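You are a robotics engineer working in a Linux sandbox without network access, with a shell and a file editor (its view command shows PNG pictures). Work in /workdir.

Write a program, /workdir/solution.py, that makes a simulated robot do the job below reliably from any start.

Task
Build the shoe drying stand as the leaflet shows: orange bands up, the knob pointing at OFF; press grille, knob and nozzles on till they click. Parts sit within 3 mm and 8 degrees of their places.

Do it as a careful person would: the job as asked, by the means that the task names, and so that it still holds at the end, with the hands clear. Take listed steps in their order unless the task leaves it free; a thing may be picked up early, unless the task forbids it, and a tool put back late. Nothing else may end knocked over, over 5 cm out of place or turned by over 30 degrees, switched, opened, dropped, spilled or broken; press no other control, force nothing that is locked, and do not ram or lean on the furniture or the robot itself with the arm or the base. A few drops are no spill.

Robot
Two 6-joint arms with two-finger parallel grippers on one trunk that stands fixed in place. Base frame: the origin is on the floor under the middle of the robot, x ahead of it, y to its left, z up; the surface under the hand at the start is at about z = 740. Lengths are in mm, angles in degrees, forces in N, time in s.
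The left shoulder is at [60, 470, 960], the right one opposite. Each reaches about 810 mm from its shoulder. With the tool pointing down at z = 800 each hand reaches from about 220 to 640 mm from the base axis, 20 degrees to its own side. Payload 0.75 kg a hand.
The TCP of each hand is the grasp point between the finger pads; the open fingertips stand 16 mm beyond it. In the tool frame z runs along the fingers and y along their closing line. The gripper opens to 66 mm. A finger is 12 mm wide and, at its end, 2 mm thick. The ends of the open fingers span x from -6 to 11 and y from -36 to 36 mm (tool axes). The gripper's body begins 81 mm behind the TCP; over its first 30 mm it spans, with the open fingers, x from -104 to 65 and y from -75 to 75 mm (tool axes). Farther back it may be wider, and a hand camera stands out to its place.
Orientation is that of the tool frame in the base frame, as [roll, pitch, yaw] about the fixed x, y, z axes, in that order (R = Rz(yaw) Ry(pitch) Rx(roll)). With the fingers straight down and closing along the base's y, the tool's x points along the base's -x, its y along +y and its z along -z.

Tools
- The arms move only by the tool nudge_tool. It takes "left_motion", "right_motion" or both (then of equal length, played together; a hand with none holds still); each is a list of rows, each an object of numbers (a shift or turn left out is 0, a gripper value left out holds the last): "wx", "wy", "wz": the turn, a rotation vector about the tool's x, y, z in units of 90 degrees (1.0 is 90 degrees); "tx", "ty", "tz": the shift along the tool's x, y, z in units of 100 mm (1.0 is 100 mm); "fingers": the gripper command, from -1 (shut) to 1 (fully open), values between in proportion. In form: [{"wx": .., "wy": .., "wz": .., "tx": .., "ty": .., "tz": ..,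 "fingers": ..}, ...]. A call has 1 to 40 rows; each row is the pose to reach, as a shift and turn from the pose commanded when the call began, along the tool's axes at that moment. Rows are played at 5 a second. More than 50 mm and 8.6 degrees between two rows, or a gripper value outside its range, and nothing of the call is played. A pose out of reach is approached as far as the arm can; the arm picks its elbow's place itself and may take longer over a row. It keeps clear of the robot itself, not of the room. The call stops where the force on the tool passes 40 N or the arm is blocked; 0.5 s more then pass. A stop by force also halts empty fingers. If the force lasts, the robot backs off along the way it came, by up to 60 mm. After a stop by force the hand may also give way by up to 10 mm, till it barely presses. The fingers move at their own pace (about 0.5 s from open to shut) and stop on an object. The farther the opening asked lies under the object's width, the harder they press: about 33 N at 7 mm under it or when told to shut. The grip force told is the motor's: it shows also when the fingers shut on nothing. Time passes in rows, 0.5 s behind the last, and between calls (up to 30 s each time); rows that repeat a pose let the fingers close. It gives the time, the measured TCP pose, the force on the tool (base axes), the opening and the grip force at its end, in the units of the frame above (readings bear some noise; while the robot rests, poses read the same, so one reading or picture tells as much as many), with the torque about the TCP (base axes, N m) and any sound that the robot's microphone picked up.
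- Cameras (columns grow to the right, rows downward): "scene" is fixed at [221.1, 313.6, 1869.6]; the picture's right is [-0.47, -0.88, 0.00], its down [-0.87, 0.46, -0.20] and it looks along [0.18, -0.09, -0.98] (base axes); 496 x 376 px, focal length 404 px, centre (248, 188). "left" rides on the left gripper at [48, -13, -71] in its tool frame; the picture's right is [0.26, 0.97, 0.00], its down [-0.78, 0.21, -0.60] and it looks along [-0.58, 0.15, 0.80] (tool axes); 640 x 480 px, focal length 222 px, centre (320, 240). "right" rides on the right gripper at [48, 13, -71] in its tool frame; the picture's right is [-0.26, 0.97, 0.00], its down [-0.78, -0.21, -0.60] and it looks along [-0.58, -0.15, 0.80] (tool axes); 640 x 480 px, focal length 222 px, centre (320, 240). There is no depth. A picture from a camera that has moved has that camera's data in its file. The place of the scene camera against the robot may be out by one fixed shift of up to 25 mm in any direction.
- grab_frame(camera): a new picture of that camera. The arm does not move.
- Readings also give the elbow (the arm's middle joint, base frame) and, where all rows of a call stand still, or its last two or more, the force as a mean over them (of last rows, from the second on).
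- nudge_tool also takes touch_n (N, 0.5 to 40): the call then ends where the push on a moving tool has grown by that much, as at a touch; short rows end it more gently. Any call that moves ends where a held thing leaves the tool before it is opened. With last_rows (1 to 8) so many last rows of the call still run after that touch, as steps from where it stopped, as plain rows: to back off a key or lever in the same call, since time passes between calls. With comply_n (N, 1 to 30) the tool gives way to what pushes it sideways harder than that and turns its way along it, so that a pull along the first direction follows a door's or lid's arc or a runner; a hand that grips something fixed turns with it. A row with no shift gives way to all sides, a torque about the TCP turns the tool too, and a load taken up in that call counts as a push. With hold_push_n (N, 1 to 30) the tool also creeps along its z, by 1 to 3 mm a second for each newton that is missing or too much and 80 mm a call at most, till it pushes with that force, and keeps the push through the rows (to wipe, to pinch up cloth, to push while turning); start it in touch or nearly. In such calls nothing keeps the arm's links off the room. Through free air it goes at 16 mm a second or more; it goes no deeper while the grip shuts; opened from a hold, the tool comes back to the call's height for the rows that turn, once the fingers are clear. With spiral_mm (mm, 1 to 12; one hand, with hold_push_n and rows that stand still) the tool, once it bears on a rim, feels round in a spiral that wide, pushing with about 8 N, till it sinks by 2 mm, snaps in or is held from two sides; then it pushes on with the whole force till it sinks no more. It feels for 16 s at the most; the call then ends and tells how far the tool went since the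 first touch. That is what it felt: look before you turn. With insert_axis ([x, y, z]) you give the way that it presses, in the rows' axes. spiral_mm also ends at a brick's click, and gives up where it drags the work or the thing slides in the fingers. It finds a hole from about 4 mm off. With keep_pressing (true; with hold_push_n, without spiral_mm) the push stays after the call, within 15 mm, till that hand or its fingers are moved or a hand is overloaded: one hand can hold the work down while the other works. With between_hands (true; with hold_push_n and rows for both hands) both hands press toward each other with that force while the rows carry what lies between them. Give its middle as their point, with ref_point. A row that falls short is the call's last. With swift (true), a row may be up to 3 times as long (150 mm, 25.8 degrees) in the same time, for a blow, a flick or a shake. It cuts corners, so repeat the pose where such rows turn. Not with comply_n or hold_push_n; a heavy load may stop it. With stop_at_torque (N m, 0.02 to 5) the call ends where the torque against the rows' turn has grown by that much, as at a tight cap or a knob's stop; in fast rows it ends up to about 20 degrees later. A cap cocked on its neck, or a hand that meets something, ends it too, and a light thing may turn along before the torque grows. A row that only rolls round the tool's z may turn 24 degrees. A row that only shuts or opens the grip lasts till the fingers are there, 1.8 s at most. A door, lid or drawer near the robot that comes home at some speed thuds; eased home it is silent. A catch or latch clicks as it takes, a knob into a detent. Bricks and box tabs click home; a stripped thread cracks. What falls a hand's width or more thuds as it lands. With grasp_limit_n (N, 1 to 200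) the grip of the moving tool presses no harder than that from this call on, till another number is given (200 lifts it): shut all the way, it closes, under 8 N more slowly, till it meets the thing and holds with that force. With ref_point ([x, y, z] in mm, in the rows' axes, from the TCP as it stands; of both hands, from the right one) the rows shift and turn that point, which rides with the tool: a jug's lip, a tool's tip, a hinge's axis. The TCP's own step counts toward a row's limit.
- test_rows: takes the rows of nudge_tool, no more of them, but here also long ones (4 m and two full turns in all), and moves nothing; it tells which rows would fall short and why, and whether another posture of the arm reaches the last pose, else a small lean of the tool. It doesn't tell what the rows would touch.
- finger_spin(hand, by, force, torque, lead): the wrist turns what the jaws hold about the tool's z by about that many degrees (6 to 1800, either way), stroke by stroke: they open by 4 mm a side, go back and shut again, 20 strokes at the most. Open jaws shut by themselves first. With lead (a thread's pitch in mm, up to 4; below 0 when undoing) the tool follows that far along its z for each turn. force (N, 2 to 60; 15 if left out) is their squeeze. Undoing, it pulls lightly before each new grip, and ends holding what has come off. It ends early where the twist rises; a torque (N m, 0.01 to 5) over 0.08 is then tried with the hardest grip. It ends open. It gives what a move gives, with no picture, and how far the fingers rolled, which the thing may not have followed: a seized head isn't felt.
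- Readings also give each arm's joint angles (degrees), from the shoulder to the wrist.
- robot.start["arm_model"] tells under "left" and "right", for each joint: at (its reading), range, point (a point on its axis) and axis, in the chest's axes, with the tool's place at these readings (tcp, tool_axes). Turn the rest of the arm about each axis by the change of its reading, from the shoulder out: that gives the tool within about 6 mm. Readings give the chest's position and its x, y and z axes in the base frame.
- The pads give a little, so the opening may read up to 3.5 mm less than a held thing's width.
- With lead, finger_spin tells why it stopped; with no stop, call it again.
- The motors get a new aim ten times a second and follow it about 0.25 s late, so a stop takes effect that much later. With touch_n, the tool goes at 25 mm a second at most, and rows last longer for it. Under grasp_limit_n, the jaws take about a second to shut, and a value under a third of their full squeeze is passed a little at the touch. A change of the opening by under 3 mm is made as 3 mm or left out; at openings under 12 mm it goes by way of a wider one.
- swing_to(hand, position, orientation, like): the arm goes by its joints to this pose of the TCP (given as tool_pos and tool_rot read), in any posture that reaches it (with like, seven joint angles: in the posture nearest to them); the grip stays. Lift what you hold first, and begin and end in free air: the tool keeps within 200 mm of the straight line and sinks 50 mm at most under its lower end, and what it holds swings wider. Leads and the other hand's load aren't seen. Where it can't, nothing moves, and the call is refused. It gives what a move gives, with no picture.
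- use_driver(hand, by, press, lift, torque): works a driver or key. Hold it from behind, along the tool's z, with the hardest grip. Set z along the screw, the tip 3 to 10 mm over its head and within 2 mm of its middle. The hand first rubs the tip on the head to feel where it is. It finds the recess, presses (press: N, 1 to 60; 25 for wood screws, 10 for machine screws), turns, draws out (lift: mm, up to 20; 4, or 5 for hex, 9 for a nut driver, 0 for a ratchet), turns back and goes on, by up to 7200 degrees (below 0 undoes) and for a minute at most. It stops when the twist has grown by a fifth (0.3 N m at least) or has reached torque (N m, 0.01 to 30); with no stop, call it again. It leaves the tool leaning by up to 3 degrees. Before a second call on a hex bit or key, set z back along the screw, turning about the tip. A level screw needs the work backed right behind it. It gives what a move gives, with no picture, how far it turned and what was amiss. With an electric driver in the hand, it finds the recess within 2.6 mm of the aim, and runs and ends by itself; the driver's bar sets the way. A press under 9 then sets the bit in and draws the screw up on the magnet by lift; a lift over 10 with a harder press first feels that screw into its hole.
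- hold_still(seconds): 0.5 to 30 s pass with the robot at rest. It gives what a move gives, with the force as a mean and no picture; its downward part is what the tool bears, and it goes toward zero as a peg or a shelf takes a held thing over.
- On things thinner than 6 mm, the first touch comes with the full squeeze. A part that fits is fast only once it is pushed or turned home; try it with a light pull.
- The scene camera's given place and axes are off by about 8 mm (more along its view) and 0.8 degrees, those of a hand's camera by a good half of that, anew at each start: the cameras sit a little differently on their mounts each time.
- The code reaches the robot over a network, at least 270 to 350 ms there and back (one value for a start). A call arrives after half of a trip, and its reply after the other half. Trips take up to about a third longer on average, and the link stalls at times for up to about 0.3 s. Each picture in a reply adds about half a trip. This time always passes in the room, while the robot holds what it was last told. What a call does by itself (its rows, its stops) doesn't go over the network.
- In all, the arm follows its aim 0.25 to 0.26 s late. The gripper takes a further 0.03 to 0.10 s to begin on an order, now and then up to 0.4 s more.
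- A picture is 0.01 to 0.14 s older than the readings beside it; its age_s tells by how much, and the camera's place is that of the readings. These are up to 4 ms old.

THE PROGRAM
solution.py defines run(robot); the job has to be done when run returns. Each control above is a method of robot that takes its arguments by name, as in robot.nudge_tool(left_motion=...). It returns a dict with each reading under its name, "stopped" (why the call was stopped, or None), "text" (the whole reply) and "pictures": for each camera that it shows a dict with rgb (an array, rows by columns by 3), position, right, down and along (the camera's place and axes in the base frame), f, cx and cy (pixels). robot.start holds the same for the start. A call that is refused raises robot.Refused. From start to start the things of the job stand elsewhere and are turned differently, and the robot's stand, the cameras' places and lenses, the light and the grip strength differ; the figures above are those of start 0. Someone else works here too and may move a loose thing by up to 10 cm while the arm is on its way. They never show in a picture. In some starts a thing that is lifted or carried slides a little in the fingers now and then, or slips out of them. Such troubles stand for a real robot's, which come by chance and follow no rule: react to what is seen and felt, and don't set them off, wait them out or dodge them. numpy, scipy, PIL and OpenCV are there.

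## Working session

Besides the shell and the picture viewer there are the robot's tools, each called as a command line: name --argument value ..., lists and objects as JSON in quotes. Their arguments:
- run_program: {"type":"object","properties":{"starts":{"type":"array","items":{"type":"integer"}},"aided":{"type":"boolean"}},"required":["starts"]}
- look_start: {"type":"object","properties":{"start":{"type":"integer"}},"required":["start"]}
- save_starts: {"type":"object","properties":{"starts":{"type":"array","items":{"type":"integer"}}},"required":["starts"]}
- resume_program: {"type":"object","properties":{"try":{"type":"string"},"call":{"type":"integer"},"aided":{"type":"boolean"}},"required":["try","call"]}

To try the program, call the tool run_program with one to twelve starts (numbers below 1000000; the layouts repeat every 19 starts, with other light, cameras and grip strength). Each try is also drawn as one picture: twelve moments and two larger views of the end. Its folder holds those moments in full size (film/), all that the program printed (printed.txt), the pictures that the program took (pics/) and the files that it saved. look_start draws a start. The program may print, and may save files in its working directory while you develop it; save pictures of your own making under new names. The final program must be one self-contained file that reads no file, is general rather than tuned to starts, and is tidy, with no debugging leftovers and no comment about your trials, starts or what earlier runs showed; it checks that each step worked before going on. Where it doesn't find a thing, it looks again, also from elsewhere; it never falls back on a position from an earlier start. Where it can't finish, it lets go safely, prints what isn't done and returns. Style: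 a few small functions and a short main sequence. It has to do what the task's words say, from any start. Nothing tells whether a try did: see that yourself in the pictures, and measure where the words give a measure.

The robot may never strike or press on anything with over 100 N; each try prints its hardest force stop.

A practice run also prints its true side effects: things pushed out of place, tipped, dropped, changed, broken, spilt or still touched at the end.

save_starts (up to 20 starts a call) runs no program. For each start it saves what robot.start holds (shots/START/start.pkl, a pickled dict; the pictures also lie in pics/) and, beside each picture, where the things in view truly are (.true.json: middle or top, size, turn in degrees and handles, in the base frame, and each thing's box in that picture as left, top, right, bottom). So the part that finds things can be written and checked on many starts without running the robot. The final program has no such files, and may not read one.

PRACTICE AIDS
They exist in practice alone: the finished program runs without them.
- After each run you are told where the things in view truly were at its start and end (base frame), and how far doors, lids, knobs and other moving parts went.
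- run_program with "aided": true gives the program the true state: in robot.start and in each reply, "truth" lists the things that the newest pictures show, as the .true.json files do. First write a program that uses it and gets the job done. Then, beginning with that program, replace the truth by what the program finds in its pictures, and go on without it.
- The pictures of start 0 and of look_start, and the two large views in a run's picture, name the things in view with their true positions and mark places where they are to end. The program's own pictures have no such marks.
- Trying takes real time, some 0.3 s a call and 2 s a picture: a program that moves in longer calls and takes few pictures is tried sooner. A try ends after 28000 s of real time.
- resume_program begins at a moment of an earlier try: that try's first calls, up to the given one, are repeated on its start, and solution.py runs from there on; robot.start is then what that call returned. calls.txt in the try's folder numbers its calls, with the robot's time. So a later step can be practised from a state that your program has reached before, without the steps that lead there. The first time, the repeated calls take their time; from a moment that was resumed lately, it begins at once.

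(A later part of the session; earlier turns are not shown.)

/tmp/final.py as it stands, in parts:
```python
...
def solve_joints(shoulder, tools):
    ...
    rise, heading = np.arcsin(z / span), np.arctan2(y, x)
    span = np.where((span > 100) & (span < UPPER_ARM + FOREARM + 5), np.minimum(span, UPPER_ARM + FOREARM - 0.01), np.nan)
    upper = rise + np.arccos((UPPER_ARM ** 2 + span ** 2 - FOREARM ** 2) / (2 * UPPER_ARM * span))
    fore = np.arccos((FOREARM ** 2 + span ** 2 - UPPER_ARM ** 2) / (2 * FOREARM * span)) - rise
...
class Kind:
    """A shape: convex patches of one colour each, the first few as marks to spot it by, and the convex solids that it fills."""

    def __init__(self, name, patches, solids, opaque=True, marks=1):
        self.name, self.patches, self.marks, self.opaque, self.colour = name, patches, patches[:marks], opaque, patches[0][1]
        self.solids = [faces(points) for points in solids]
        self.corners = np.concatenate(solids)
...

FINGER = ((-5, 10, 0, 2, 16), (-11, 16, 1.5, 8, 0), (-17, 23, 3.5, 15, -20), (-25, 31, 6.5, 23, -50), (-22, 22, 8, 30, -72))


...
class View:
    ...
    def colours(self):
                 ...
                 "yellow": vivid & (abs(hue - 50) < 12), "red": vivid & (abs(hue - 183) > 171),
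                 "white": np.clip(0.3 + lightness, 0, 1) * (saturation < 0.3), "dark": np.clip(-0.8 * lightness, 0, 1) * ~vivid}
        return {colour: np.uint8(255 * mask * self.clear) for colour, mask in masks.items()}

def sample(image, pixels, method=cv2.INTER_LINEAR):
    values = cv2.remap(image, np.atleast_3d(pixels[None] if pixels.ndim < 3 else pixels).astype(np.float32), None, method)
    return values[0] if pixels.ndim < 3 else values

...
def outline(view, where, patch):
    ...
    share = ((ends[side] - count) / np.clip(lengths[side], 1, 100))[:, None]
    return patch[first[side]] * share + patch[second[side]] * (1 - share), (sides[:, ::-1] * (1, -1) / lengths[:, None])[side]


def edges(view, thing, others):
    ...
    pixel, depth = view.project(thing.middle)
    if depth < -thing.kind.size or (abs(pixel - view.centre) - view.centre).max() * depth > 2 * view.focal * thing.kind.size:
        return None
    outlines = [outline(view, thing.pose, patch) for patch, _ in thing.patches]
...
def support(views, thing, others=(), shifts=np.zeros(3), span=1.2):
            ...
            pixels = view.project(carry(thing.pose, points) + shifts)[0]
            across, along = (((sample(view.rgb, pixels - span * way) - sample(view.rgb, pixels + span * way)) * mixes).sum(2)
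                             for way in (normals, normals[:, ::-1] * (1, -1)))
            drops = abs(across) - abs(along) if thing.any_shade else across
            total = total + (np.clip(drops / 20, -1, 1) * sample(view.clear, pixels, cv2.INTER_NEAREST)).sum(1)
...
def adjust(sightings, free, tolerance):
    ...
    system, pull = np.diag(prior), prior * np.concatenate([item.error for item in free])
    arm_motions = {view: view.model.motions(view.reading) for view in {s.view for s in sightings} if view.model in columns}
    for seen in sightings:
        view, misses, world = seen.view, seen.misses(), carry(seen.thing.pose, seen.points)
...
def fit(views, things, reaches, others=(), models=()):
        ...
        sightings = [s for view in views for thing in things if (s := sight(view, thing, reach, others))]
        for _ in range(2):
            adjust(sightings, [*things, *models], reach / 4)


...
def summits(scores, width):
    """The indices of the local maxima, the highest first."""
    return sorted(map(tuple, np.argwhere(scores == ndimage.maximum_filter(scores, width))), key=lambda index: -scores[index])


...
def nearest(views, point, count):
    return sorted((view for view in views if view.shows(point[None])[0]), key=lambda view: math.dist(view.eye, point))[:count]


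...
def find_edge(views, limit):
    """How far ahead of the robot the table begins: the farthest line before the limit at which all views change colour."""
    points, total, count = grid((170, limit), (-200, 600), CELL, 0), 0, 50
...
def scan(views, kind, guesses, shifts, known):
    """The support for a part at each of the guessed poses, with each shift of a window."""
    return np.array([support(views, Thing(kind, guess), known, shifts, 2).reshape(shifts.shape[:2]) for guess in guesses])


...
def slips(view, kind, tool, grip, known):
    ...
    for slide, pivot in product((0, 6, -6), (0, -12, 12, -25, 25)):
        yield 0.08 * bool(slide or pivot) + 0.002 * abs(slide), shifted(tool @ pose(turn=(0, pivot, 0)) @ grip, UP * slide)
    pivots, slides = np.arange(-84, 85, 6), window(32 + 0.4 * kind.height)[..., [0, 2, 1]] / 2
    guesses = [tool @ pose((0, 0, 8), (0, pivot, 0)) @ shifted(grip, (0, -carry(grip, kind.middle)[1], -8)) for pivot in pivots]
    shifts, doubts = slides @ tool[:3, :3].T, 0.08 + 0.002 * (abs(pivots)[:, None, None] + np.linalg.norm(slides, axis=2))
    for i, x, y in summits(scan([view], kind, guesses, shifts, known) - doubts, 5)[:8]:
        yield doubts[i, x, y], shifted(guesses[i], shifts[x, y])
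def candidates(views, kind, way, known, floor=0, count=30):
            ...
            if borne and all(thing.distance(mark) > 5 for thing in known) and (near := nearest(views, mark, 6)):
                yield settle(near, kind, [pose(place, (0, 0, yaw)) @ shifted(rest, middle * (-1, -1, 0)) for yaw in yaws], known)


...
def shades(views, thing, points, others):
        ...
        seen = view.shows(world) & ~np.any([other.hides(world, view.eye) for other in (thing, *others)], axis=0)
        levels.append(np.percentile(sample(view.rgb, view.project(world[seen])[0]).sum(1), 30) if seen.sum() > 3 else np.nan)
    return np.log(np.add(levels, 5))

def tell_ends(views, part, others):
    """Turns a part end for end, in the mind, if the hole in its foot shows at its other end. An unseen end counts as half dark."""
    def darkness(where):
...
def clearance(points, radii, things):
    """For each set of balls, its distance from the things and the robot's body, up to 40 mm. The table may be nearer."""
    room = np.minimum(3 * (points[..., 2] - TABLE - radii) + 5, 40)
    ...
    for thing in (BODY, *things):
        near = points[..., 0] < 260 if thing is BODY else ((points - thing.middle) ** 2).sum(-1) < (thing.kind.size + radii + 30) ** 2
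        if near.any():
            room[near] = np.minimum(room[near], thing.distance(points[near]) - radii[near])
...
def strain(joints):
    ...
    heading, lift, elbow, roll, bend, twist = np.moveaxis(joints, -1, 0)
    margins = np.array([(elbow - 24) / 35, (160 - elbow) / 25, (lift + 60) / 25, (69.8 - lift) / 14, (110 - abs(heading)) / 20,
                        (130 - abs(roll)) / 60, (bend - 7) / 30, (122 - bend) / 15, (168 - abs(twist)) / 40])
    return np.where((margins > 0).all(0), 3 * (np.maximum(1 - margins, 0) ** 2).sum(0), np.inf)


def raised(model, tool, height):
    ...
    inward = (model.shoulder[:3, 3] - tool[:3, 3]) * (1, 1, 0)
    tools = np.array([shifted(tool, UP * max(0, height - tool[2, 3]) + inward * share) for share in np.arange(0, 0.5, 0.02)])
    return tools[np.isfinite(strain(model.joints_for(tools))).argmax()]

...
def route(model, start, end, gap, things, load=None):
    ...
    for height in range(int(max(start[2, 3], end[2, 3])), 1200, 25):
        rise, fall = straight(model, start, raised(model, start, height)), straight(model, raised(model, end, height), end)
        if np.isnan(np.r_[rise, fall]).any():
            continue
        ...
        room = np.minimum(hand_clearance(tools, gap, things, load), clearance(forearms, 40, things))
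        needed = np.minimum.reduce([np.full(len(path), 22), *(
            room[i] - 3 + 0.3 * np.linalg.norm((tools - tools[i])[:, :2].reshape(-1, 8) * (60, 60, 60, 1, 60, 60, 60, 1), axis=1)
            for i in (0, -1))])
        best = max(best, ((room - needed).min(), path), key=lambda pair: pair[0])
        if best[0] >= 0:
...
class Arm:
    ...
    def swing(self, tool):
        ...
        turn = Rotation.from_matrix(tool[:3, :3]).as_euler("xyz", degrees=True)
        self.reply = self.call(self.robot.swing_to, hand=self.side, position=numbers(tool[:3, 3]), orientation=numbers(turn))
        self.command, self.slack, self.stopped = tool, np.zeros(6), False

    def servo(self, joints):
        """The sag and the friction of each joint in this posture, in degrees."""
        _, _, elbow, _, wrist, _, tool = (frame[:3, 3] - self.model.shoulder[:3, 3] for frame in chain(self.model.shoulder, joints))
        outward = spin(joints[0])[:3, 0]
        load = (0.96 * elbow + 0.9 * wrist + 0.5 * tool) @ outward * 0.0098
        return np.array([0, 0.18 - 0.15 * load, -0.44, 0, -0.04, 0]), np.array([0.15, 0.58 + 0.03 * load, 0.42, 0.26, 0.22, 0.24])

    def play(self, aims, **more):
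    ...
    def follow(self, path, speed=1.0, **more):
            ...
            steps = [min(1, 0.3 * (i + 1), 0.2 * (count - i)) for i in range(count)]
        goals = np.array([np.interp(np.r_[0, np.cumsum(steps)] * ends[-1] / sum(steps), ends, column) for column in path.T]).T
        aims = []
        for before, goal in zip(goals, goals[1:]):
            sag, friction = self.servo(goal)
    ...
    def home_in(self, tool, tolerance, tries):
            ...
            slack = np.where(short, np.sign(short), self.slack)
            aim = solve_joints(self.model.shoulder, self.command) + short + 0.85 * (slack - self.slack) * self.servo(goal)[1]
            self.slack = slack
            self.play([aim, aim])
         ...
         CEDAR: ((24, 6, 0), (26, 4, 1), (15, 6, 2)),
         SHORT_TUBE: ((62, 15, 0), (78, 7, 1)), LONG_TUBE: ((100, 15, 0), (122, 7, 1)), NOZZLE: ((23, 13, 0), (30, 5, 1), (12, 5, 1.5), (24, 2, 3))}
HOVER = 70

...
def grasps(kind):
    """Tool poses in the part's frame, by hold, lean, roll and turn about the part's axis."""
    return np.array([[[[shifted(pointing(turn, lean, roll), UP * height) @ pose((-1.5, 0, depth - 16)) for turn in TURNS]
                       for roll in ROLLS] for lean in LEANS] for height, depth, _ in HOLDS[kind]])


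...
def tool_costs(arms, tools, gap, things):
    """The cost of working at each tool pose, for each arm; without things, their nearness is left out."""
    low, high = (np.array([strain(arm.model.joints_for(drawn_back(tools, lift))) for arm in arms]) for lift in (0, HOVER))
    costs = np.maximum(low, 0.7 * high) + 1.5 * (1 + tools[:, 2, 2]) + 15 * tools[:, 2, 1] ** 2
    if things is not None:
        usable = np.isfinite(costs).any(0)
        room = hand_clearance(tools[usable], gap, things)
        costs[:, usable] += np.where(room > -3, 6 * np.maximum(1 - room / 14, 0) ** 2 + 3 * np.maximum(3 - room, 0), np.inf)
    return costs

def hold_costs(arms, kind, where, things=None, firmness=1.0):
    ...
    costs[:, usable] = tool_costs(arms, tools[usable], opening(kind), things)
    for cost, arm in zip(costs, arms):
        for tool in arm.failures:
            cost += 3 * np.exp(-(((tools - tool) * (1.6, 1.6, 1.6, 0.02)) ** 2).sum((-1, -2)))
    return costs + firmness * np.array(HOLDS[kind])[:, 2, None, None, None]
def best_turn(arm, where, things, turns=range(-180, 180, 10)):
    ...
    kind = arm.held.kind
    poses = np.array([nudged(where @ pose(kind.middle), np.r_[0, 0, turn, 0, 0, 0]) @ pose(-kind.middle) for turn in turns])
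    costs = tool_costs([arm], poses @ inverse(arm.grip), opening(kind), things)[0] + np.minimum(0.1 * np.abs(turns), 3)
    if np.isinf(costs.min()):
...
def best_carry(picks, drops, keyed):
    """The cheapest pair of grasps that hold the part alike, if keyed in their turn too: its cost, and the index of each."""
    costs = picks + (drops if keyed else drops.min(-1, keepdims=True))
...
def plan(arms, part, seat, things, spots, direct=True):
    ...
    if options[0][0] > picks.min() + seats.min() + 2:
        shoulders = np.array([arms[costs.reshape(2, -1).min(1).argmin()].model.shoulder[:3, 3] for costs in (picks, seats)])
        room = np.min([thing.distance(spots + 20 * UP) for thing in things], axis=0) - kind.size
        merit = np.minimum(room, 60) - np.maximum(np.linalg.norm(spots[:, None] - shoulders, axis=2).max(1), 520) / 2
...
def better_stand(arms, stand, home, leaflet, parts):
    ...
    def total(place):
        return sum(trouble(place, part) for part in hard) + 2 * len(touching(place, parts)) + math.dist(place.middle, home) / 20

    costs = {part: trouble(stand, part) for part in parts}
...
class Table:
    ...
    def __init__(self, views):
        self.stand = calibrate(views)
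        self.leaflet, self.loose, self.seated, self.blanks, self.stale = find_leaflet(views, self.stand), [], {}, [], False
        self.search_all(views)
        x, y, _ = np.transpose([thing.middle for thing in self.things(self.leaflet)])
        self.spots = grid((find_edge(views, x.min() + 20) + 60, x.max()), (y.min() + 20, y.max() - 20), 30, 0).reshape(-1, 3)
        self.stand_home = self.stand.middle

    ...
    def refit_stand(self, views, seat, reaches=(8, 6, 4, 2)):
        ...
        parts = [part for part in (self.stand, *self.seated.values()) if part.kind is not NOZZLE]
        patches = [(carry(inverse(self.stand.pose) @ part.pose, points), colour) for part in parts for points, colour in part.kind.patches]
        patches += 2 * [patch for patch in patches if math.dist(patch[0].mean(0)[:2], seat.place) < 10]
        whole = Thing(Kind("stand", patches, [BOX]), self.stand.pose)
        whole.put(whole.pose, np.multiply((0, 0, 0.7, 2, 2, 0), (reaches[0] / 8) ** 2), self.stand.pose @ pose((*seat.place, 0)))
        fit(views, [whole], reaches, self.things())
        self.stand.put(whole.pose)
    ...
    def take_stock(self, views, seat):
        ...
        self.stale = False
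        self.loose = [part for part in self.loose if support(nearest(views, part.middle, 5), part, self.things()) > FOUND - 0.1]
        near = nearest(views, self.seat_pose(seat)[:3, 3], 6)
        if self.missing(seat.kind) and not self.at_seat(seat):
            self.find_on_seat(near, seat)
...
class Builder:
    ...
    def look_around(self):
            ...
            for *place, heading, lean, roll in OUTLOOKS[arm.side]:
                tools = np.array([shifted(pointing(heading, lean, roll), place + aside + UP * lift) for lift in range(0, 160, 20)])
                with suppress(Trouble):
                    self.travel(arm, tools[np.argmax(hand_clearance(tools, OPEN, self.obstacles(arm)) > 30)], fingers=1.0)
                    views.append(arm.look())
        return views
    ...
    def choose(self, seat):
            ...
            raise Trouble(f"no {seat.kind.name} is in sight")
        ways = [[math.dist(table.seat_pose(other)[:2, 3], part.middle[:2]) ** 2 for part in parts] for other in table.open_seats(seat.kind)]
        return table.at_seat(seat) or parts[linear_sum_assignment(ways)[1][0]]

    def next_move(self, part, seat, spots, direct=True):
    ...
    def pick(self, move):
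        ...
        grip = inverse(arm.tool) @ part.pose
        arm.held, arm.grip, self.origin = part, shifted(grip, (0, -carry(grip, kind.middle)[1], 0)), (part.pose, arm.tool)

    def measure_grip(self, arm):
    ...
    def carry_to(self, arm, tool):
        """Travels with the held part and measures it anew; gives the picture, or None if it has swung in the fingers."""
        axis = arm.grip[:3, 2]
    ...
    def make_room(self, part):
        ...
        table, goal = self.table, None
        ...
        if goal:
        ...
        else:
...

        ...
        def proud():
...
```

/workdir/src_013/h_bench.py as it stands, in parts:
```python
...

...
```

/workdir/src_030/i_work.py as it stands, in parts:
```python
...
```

```bash
cd /workdir && cat > tidy1.py <<'E'
from sub import sub
sub('a_arm.py','''    span = np.where((span > 100) & (span < UPPER_ARM + FOREARM + 5), np.minimum(span, UPPER_ARM + FOREARM - 0.01), np.nan)
''','''    longest = UPPER_ARM + FOREARM
    span = np.where((span > 100) & (span < longest + 5), np.minimum(span, longest - 0.01), np.nan)
''')
sub('b_things.py','''    """A shape: convex patches of one colour each, the first few as marks to spot it by, and the convex solids that it fills."""''',
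'''    """A shape: convex patches of one colour each, the first few as marks to spot it by, and its convex solids."""''')
sub('b_things.py','''        self.name, self.patches, self.marks, self.opaque, self.colour = name, patches, patches[:marks], opaque, patches[0][1]
''','''        self.name, self.patches, self.opaque = name, patches, opaque
        self.marks, self.colour = patches[:marks], patches[0][1]
''')
sub('c_views.py','''FINGER = ((-5, 10, 0, 2, 16), (-11, 16, 1.5, 8, 0), (-17, 23, 3.5, 15, -20), (-25, 31, 6.5, 23, -50), (-22, 22, 8, 30, -72))''',
'''FINGER = ((-5, 10, 0, 2, 16), (-11, 16, 1.5, 8, 0), (-17, 23, 3.5, 15, -20), (-25, 31, 6.5, 23, -50),
          (-22, 22, 8, 30, -72))''')
sub('c_views.py','''                 "white": np.clip(0.3 + lightness, 0, 1) * (saturation < 0.3), "dark": np.clip(-0.8 * lightness, 0, 1) * ~vivid}''',
'''                 "white": np.clip(0.3 + lightness, 0, 1) * (saturation < 0.3),
                 "dark": np.clip(-0.8 * lightness, 0, 1) * ~vivid}''')
sub('c_views.py','''    values = cv2.remap(image, np.atleast_3d(pixels[None] if pixels.ndim < 3 else pixels).astype(np.float32), None, method)
''','''    places = np.atleast_3d(pixels[None] if pixels.ndim < 3 else pixels)
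    values = cv2.remap(image, places.astype(np.float32), None, method)
''')
sub('c_views.py','''    return patch[first[side]] * share + patch[second[side]] * (1 - share), (sides[:, ::-1] * (1, -1) / lengths[:, None])[side]
''','''    normals = sides[:, ::-1] * (1, -1) / lengths[:, None]
    return patch[first[side]] * share + patch[second[side]] * (1 - share), normals[side]
''')
sub('c_views.py','''    if depth < -thing.kind.size or (abs(pixel - view.centre) - view.centre).max() * depth > 2 * view.focal * thing.kind.size:
''','''    outside = (abs(pixel - view.centre) - view.centre).max() * depth
    if depth < -thing.kind.size or outside > 2 * view.focal * thing.kind.size:
''')
sub('c_views.py','''            across, along = (((sample(view.rgb, pixels - span * way) - sample(view.rgb, pixels + span * way)) * mixes).sum(2)
                             for way in (normals, normals[:, ::-1] * (1, -1)))
''','''            across, along = (((sample(view.rgb, pixels - step) - sample(view.rgb, pixels + step)) * mixes).sum(2)
                             for step in (span * normals, span * (normals[:, ::-1] * (1, -1))))
''')
sub('c_views.py','''    arm_motions = {view: view.model.motions(view.reading) for view in {s.view for s in sightings} if view.model in columns}
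''','''    views = {seen.view for seen in sightings}
    arm_motions = {view: view.model.motions(view.reading) for view in views if view.model in columns}
''')
sub('d_find.py','''        for _ in range(2):
            adjust(sightings, list(dict.fromkeys([s.thing for s in sightings] + [view.model for view in views])), radius / 8)
''','''        free = list(dict.fromkeys([seen.thing for seen in sightings] + [view.model for view in views]))
        for _ in range(2):
            adjust(sightings, free, radius / 8)
''')
sub('d_find.py','''    return sorted(map(tuple, np.argwhere(scores == ndimage.maximum_filter(scores, width))), key=lambda index: -scores[index])
''','''    indices = np.argwhere(scores == ndimage.maximum_filter(scores, width))
    return sorted(map(tuple, indices), key=lambda index: -scores[index])
''')
sub('d_find.py','''    return sorted((view for view in views if view.shows(point[None])[0]), key=lambda view: math.dist(view.eye, point))[:count]
''','''    showing = [view for view in views if view.shows(point[None])[0]]
    return sorted(showing, key=lambda view: math.dist(view.eye, point))[:count]
''')
sub('d_find.py','''    """How far ahead of the robot the table begins: the farthest line before the limit at which all views change colour."""''',
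'''    """How far ahead the table begins: the farthest line before the limit at which all views change colour."""''')
sub('d_find.py','''    return np.array([support(views, Thing(kind, guess), known, shifts, 2).reshape(shifts.shape[:2]) for guess in guesses])
''','''    scores = [support(views, Thing(kind, guess), known, shifts, 2) for guess in guesses]
    return np.reshape(scores, (-1, *shifts.shape[:2]))
''')
sub('d_find.py','''        yield 0.08 * bool(slide or pivot) + 0.002 * abs(slide), shifted(tool @ pose(turn=(0, pivot, 0)) @ grip, UP * slide)
    pivots, slides = np.arange(-84, 85, 6), window(32 + 0.4 * kind.height)[..., [0, 2, 1]] / 2
    guesses = [tool @ pose((0, 0, 8), (0, pivot, 0)) @ shifted(grip, (0, -carry(grip, kind.middle)[1], -8)) for pivot in pivots]
    shifts, doubts = slides @ tool[:3, :3].T, 0.08 + 0.002 * (abs(pivots)[:, None, None] + np.linalg.norm(slides, axis=2))
''','''        doubt = 0.08 * bool(slide or pivot) + 0.002 * abs(slide)
        yield doubt, shifted(tool @ pose(turn=(0, pivot, 0)) @ grip, UP * slide)
    pivots, slides = np.arange(-84, 85, 6), window(32 + 0.4 * kind.height)[..., [0, 2, 1]] / 2
    centred, shifts = shifted(grip, (0, -carry(grip, kind.middle)[1], -8)), slides @ tool[:3, :3].T
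    guesses = [tool @ pose((0, 0, 8), (0, pivot, 0)) @ centred for pivot in pivots]
    doubts = 0.08 + 0.002 * (abs(pivots)[:, None, None] + np.linalg.norm(slides, axis=2))
''')
sub('d_find.py','''                yield settle(near, kind, [pose(place, (0, 0, yaw)) @ shifted(rest, middle * (-1, -1, 0)) for yaw in yaws], known)
''','''                guesses = [pose(place, (0, 0, yaw)) @ shifted(rest, middle * (-1, -1, 0)) for yaw in yaws]
                yield settle(near, kind, guesses, known)
''')
sub('d_find.py','''        levels.append(np.percentile(sample(view.rgb, view.project(world[seen])[0]).sum(1), 30) if seen.sum() > 3 else np.nan)
''','''        pixels = view.project(world[seen])[0]
        levels.append(np.percentile(sample(view.rgb, pixels).sum(1), 30) if len(pixels) > 3 else np.nan)
''')
sub('d_find.py','''    """Turns a part end for end, in the mind, if the hole in its foot shows at its other end. An unseen end counts as half dark."""''',
'''    """Reverses a part's pose if the hole in its foot shows at its other end. An unseen end counts as half dark."""''')
sub('e_reach.py','''    """For each set of balls, its distance from the things and the robot's body, up to 40 mm. The table may be nearer."""''',
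'''    """For each set of balls, its distance from the things and the robot, up to 40 mm. The table may be nearer."""''')
sub('e_reach.py','''        near = points[..., 0] < 260 if thing is BODY else ((points - thing.middle) ** 2).sum(-1) < (thing.kind.size + radii + 30) ** 2
''','''        if thing is BODY:
            near = points[..., 0] < 260
        else:
            near = ((points - thing.middle) ** 2).sum(-1) < (thing.kind.size + radii + 30) ** 2
''')
sub('e_reach.py','''    margins = np.array([(elbow - 24) / 35, (160 - elbow) / 25, (lift + 60) / 25, (69.8 - lift) / 14, (110 - abs(heading)) / 20,
                        (130 - abs(roll)) / 60, (bend - 7) / 30, (122 - bend) / 15, (168 - abs(twist)) / 40])
''','''    margins = np.array([(elbow - 24) / 35, (160 - elbow) / 25, (lift + 60) / 25, (69.8 - lift) / 14,
                        (110 - abs(heading)) / 20, (130 - abs(roll)) / 60, (bend - 7) / 30, (122 - bend) / 15,
                        (168 - abs(twist)) / 40])
''')
sub('e_reach.py','''    tools = np.array([shifted(tool, UP * max(0, height - tool[2, 3]) + inward * share) for share in np.arange(0, 0.5, 0.02)])
''','''    lift = UP * max(0, height - tool[2, 3])
    tools = np.array([shifted(tool, lift + inward * share) for share in np.arange(0, 0.5, 0.02)])
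''')
sub('e_reach.py','''        rise, fall = straight(model, start, raised(model, start, height)), straight(model, raised(model, end, height), end)
''','''        rise = straight(model, start, raised(model, start, height))
        fall = straight(model, raised(model, end, height), end)
''')
sub('e_reach.py','''        needed = np.minimum.reduce([np.full(len(path), 22), *(
            room[i] - 3 + 0.3 * np.linalg.norm((tools - tools[i])[:, :2].reshape(-1, 8) * (60, 60, 60, 1, 60, 60, 60, 1), axis=1)
            for i in (0, -1))])
''','''        needed = np.full(len(path), 22)
        for i in (0, -1):  # near its ends, the way need not be much clearer than they are
            away = np.linalg.norm((tools - tools[i])[:, :2] * (60, 60, 60, 1), axis=(1, 2))
            needed = np.minimum(needed, room[i] - 3 + 0.3 * away)
''')
sub('f_hand.py','''        _, _, elbow, _, wrist, _, tool = (frame[:3, 3] - self.model.shoulder[:3, 3] for frame in chain(self.model.shoulder, joints))
''','''        shoulder = self.model.shoulder
        _, _, elbow, _, wrist, _, tool = (frame[:3, 3] - shoulder[:3, 3] for frame in chain(shoulder, joints))
''')
sub('f_hand.py','''        return np.array([0, 0.18 - 0.15 * load, -0.44, 0, -0.04, 0]), np.array([0.15, 0.58 + 0.03 * load, 0.42, 0.26, 0.22, 0.24])
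''','''        sag = np.array([0, 0.18 - 0.15 * load, -0.44, 0, -0.04, 0])
        return sag, np.array([0.15, 0.58 + 0.03 * load, 0.42, 0.26, 0.22, 0.24])
''')
sub('f_hand.py','''        self.reply = self.call(self.robot.swing_to, hand=self.side, position=numbers(tool[:3, 3]), orientation=numbers(turn))
''','''        self.reply = self.call(self.robot.swing_to, hand=self.side, position=numbers(tool[:3, 3]),
                               orientation=numbers(turn))
''')
sub('f_hand.py','''        goals = np.array([np.interp(np.r_[0, np.cumsum(steps)] * ends[-1] / sum(steps), ends, column) for column in path.T]).T
        aims = []
''','''        marks = np.r_[0, np.cumsum(steps)] * ends[-1] / sum(steps)
        goals, aims = np.array([np.interp(marks, ends, column) for column in path.T]).T, []
''')
sub('f_hand.py','''            aim = solve_joints(self.model.shoulder, self.command) + short + 0.85 * (slack - self.slack) * self.servo(goal)[1]
''','''            friction = 0.85 * (slack - self.slack) * self.servo(goal)[1]
            aim = solve_joints(self.model.shoulder, self.command) + short + friction
''')
sub('g_plan.py','''         SHORT_TUBE: ((62, 15, 0), (78, 7, 1)), LONG_TUBE: ((100, 15, 0), (122, 7, 1)), NOZZLE: ((23, 13, 0), (30, 5, 1), (12, 5, 1.5), (24, 2, 3))}''',
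'''         SHORT_TUBE: ((62, 15, 0), (78, 7, 1)), LONG_TUBE: ((100, 15, 0), (122, 7, 1)),
         NOZZLE: ((23, 13, 0), (30, 5, 1), (12, 5, 1.5), (24, 2, 3))}''')
sub('g_plan.py','''    return np.array([[[[shifted(pointing(turn, lean, roll), UP * height) @ pose((-1.5, 0, depth - 16)) for turn in TURNS]
                       for roll in ROLLS] for lean in LEANS] for height, depth, _ in HOLDS[kind]])
''','''    ways = np.array([[[pointing(turn, lean, roll) for turn in TURNS] for roll in ROLLS] for lean in LEANS])
    return np.array([shifted(ways, UP * height) @ pose((-1.5, 0, depth - 16)) for height, depth, _ in HOLDS[kind]])
''')
sub('g_plan.py','''    low, high = (np.array([strain(arm.model.joints_for(drawn_back(tools, lift))) for arm in arms]) for lift in (0, HOVER))
''','''    low, high = (np.array([strain(arm.model.joints_for(drawn_back(tools, lift))) for arm in arms])
                 for lift in (0, HOVER))
''')
sub('g_plan.py','''        costs[:, usable] += np.where(room > -3, 6 * np.maximum(1 - room / 14, 0) ** 2 + 3 * np.maximum(3 - room, 0), np.inf)
''','''        nearness = 6 * np.maximum(1 - room / 14, 0) ** 2 + 3 * np.maximum(3 - room, 0)
        costs[:, usable] += np.where(room > -3, nearness, np.inf)
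''')
sub('g_plan.py','''    for cost, arm in zip(costs, arms):
        for tool in arm.failures:
            cost += 3 *''','''    for side, arm in enumerate(arms):
        for tool in arm.failures:
            costs[side] += 3 *''')
sub('g_plan.py','''    poses = np.array([nudged(where @ pose(kind.middle), np.r_[0, 0, turn, 0, 0, 0]) @ pose(-kind.middle) for turn in turns])
''','''    middle = where @ pose(kind.middle)
    poses = np.array([nudged(middle, np.r_[0, 0, turn, 0, 0, 0]) @ pose(-kind.middle) for turn in turns])
''')
sub('g_plan.py','''    """The cheapest pair of grasps that hold the part alike, if keyed in their turn too: its cost, and the index of each."""''',
'''    """The cheapest pair of grasps that hold the part alike, if keyed in their turn too: its cost and both indices."""''')
sub('g_plan.py','''        shoulders = np.array([arms[costs.reshape(2, -1).min(1).argmin()].model.shoulder[:3, 3] for costs in (picks, seats)])
''','''        shoulders = [arms[costs.reshape(2, -1).min(1).argmin()].model.shoulder[:3, 3] for costs in (picks, seats)]
''')
sub('g_plan.py','''        return sum(trouble(place, part) for part in hard) + 2 * len(touching(place, parts)) + math.dist(place.middle, home) / 20
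''','''        troubles = sum(trouble(place, part) for part in hard)
        return troubles + 2 * len(touching(place, parts)) + math.dist(place.middle, home) / 20
''')
sub('h_bench.py','''        self.leaflet, self.loose, self.seated, self.blanks, self.stale = find_leaflet(views, self.stand), [], {}, [], False
''','''        self.leaflet, self.loose, self.seated = find_leaflet(views, self.stand), [], {}
        self.blanks, self.stale = [], False  # where a close look found nothing; whether all must be looked over again
''')
sub('h_bench.py','''        self.spots = grid((find_edge(views, x.min() + 20) + 60, x.max()), (y.min() + 20, y.max() - 20), 30, 0).reshape(-1, 3)
''','''        edge = find_edge(views, x.min() + 20)
        self.spots = grid((edge + 60, x.max()), (y.min() + 20, y.max() - 20), 30, 0).reshape(-1, 3)  # to put parts down
''')
sub('h_bench.py','''        patches = [(carry(inverse(self.stand.pose) @ part.pose, points), colour) for part in parts for points, colour in part.kind.patches]
''','''        patches = [(carry(inverse(self.stand.pose) @ part.pose, points), colour)
                   for part in parts for points, colour in part.kind.patches]
''')
sub('h_bench.py','''        whole.put(whole.pose, np.multiply((0, 0, 0.7, 2, 2, 0), (reaches[0] / 8) ** 2), self.stand.pose @ pose((*seat.place, 0)))
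''','''        spread = np.multiply((0, 0, 0.7, 2, 2, 0), (reaches[0] / 8) ** 2)
        whole.put(whole.pose, spread, self.stand.pose @ pose((*seat.place, 0)))
''')
sub('h_bench.py','''        self.loose = [part for part in self.loose if support(nearest(views, part.middle, 5), part, self.things()) > FOUND - 0.1]
''','''        self.loose = [part for part in self.loose
                      if support(nearest(views, part.middle, 5), part, self.things()) > FOUND - 0.1]
''')
sub('i_work.py','''                tools = np.array([shifted(pointing(heading, lean, roll), place + aside + UP * lift) for lift in range(0, 160, 20)])
                with suppress(Trouble):
                    self.travel(arm, tools[np.argmax(hand_clearance(tools, OPEN, self.obstacles(arm)) > 30)], fingers=1.0)
''','''                tool = pointing(heading, lean, roll)
                tools = np.array([shifted(tool, place + aside + UP * lift) for lift in range(0, 160, 20)])
                lowest = np.argmax(hand_clearance(tools, OPEN, self.obstacles(arm)) > 30)
                with suppress(Trouble):
                    self.travel(arm, tools[lowest], fingers=1.0)
''')
sub('i_work.py','''        ways = [[math.dist(table.seat_pose(other)[:2, 3], part.middle[:2]) ** 2 for part in parts] for other in table.open_seats(seat.kind)]
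''','''        ways = [[math.dist(table.seat_pose(other)[:2, 3], part.middle[:2]) ** 2 for part in parts]
                for other in table.open_seats(seat.kind)]
''')
sub('i_work.py','''        arm.held, arm.grip, self.origin = part, shifted(grip, (0, -carry(grip, kind.middle)[1], 0)), (part.pose, arm.tool)
''','''        arm.held, arm.grip = part, shifted(grip, (0, -carry(grip, kind.middle)[1], 0))
        self.origin = part.pose, arm.tool
''')
sub('i_work.py','''        """Travels with the held part and measures it anew; gives the picture, or None if it has swung in the fingers."""''',
'''        """Travels with the held part and measures it anew; gives the picture, or None if the part has swung."""''')
sub('i_work.py','''        """Moves one thing that shuts in this part, or the base if it shuts in any; tells whether there was such a thing."""''',
'''        """Moves a thing that shuts in this part, or the base if it shuts in any; tells whether there was one."""''')
sub('i_work.py','''            goal = better_stand(self.arms, table.stand, table.stand_home, table.leaflet, [other for other in table.loose if other.pose[2, 3] < TABLE + 35])
''','''            low = [other for other in table.loose if other.pose[2, 3] < TABLE + 35]
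            goal = better_stand(self.arms, table.stand, table.stand_home, table.leaflet, low)
''')
sub('i_work.py','''            things = blockers(self.arms, part, table.things(*table.loose), [other for other in table.loose if other is not part])
''','''            others = [other for other in table.loose if other is not part]
            things = blockers(self.arms, part, table.things(*table.loose), others)
''')
sub('i_work.py','''        return nudged(foot, np.r_[share * HOOKS[seat.kind].tilt * across, along * way + aside * across]) @ inverse(arm.grip)
''','''        tilt = share * HOOKS[seat.kind].tilt * across
        return nudged(foot, np.r_[tilt, along * way + aside * across]) @ inverse(arm.grip)
''')
sub('i_work.py','''        costs = strain(arm.model.joints_for(tools)).reshape(2, -1).max(0) + np.where(room > -1.5, np.maximum(6 - room, 0), np.inf)
''','''        costs = strain(arm.model.joints_for(tools)).reshape(2, -1).max(0)
        costs += np.where(room > -1.5, np.maximum(6 - room, 0), np.inf)
''')
sub('i_work.py','''        """Presses harder and harder till the part clicks or is as low as it should be, or the fingers slide along it."""''',
'''        """Presses harder and harder till the part clicks or is low enough, or the fingers slide along it."""''')
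sub('i_work.py','''        tools = np.array([shifted(pointing(heading, lean, roll), carry(where, 2 * seat.kind.middle)) @ pose((4 if roll else -8, 0, -16))
''','''        top = carry(where, 2 * seat.kind.middle)
        tools = np.array([shifted(pointing(heading, lean, roll), top) @ pose((4 if roll else -8, 0, -16))
''')
E
python tidy1.py && python mkfinal.py /tmp/final.py; awk 'length>120{print FILENAME":"FNR": "$0}' /tmp/final.py | cut -c1-200
```

```text
1638 lines; note 0 open 0 ; over 120: 0 longest 120
```

```bash
cd /workdir && cat > replay_final.py <<'E'
import os; os.environ['OMP_NUM_THREADS']='1'; os.environ['OPENBLAS_NUM_THREADS']='1'
import pickle,sys,importlib.util,numpy as np,time
spec=importlib.util.spec_from_file_location('sol',sys.argv[1]); sol=importlib.util.module_from_spec(spec); spec.loader.exec_module(sol)
f=open('/workdir/runs/%s/rec.pkl'%sys.argv[2],'rb')
def flat(x):
    if isinstance(x,dict): return [v for k in sorted(x) for v in flat(x[k])]
    if isinstance(x,(list,tuple)): return [v for y in x for v in flat(y)]
    return [] if isinstance(x,str) else [x]
class R:
    start=pickle.load(f); Refused=RuntimeError; n=0; worst=0
    def __getattr__(self,name):
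        def call(**kw):
            nm,k,r=pickle.load(f); self.n+=1
            a,b=flat(kw),flat(k)
            if nm!=name or len(a)!=len(b): print('DIFFERS at',self.n,name,nm,len(a),len(b)); sys.exit()
            if a: self.worst=max(self.worst,np.abs(np.subtract(a,b)).max())
            return r
        return call
r=R(); t=time.time(); sol.run(r); print(sys.argv[2],r.n,'calls, worst difference',r.worst,'cpu',round(time.time()-t))
E
(timeout 560 python replay_final.py /tmp/final.py 030_start59 > /tmp/o1.txt 2>&1 &); timeout 560 python replay_final.py /tmp/final.py 030_start53; sleep 20; cat /tmp/o1.txt
```

```text
Trying again: the filter is not where it was.
The stand is built.
030_start53 547 calls, worst difference 0 cpu 135
```

```bash
cd /workdir && sleep 10; cat /tmp/o1.txt; sed -n '/^def plan/,/^def blockers/p' /tmp/final.py; sed -n '/^class Builder/,/def survey/p' /tmp/final.py
```

```text
Trying again: the grille is not where it was.
Trying again: the nozzle is not where it was.
The stand is built.
030_start59 554 calls, worst difference 0 cpu 169
def plan(arms, part, seat, things, spots, direct=True):
    """The next move of a part: onto its seat if one arm may and can do that well, else to a spot from where one can."""
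    kind, keyed = part.kind, part.kind is KNOB and not part.tumbled
    picks, seats = hold_costs(arms, kind, part.pose, things), hold_costs(arms, kind, seat, things, 2.5)
    options = [(*best_carry(picks, seats + (0 if direct and not part.tumbled else np.inf), keyed), seat)]

    def by_way_of(where, obstacles):
        stops = hold_costs(arms, kind, where, obstacles)
        cost, pick, drop = best_carry(picks, stops, keyed)
        return cost + best_carry(stops, seats, keyed)[0] + 1.5 + 12 * Thing(kind, where).tumbled, pick, drop, where

    if options[0][0] > picks.min() + seats.min() + 2:
        shoulders = [arms[costs.reshape(2, -1).min(1).argmin()].model.shoulder[:3, 3] for costs in (picks, seats)]
        room = np.min([thing.distance(spots + 20 * UP) for thing in things], axis=0) - kind.size
        merit = np.minimum(room, 60) - np.maximum(np.linalg.norm(spots[:, None] - shoulders, axis=2).max(1), 520) / 2
        ways = ["lying"] if kind is NOZZLE else ["upright", "lying"] if part.tumbled else ["upright"]
        stops = [pose(spots[i], (0, 0, yaw)) @ resting(kind, way) for i in np.argsort(-merit + 1000 * (room < 12))[:14]
                 if room[i] >= 12 for way in ways for yaw in (range(0, 360, 30) if way == "lying" or keyed else [0])]
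        for hope, *_, where in sorted((by_way_of(where, None) for where in stops), key=lambda option: option[0])[:40]:
            if hope > min(option[0] for option in options) - 0.4:
                break
            options.append(by_way_of(where, things))
    cost, pick, drop, where = min(options, key=lambda option: option[0])
    grasp = grasps(kind)[pick[1:]]
    return Move(arms[pick[0]], part, grasp, where @ grasps(kind)[drop[1:]] @ inverse(grasp), where is seat, cost)


def blockers(arms, part, fixed, others):
class Builder:
    """What the arms do on the table."""

    def __init__(self, robot):
        self.arms, self.table, self.rounds = [Arm(robot, side) for side in REST], None, 0
        self.moved = []  # the things that were moved out of the way, once for each time
        self.origin = None  # the poses of the held part and of the tool at the pick, till the part is in its seat
        self.presses, self.felt_home = 0, False  # of the part at the seat that is being filled

    @property
    def clicked(self):
        return sum(arm.snaps for arm in self.arms) > 0

    def obstacles(self, arm):
        return self.table.things(arm.held) if self.table else []

    def travel(self, arm, tool, **more):
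        load = carry(arm.grip, arm.held.kind.corners) if arm.held else None
        arm.follow(route(arm.model, arm.tool, tool, arm.gap if arm.held else OPEN, self.obstacles(arm), load), **more)

    def rest(self, arm):
        if math.dist(arm.tool[:3, 3], REST[arm.side][:3, 3]) > 80:
            self.travel(arm, REST[arm.side])

    def look_around(self):
        """Takes pictures of the whole table, from other places in each round."""
        views, aside = [], carry(spin(140 * self.rounds), np.array([35 * (self.rounds > 0), 0, 0]))
        self.rounds += 1
        for arm, other in (self.arms, self.arms[::-1]):
            self.rest(other)
            for *place, heading, lean, roll in OUTLOOKS[arm.side]:
                tool = pointing(heading, lean, roll)
                tools = np.array([shifted(tool, place + aside + UP * lift) for lift in range(0, 160, 20)])
                lowest = np.argmax(hand_clearance(tools, OPEN, self.obstacles(arm)) > 30)
                with suppress(Trouble):
                    self.travel(arm, tools[lowest], fingers=1.0)
                    views.append(arm.look())
        return views

    def survey(self):
```

```bash
cd /workdir && python - <<'E'
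from sub import sub
sub('i_work.py','''    for arm in builder.arms:
        with suppress(Trouble):
            builder.rest(arm)''','''    for arm in builder.arms:
        with suppress(*SETBACKS):
            builder.rest(arm)''')
E
bash mk.sh dev/full.py; rm -rf src_031; cp -r src src_031; df -h /workdir | tail -1
```

```text
/dev/vda        252G   17G   65G  21% /
```

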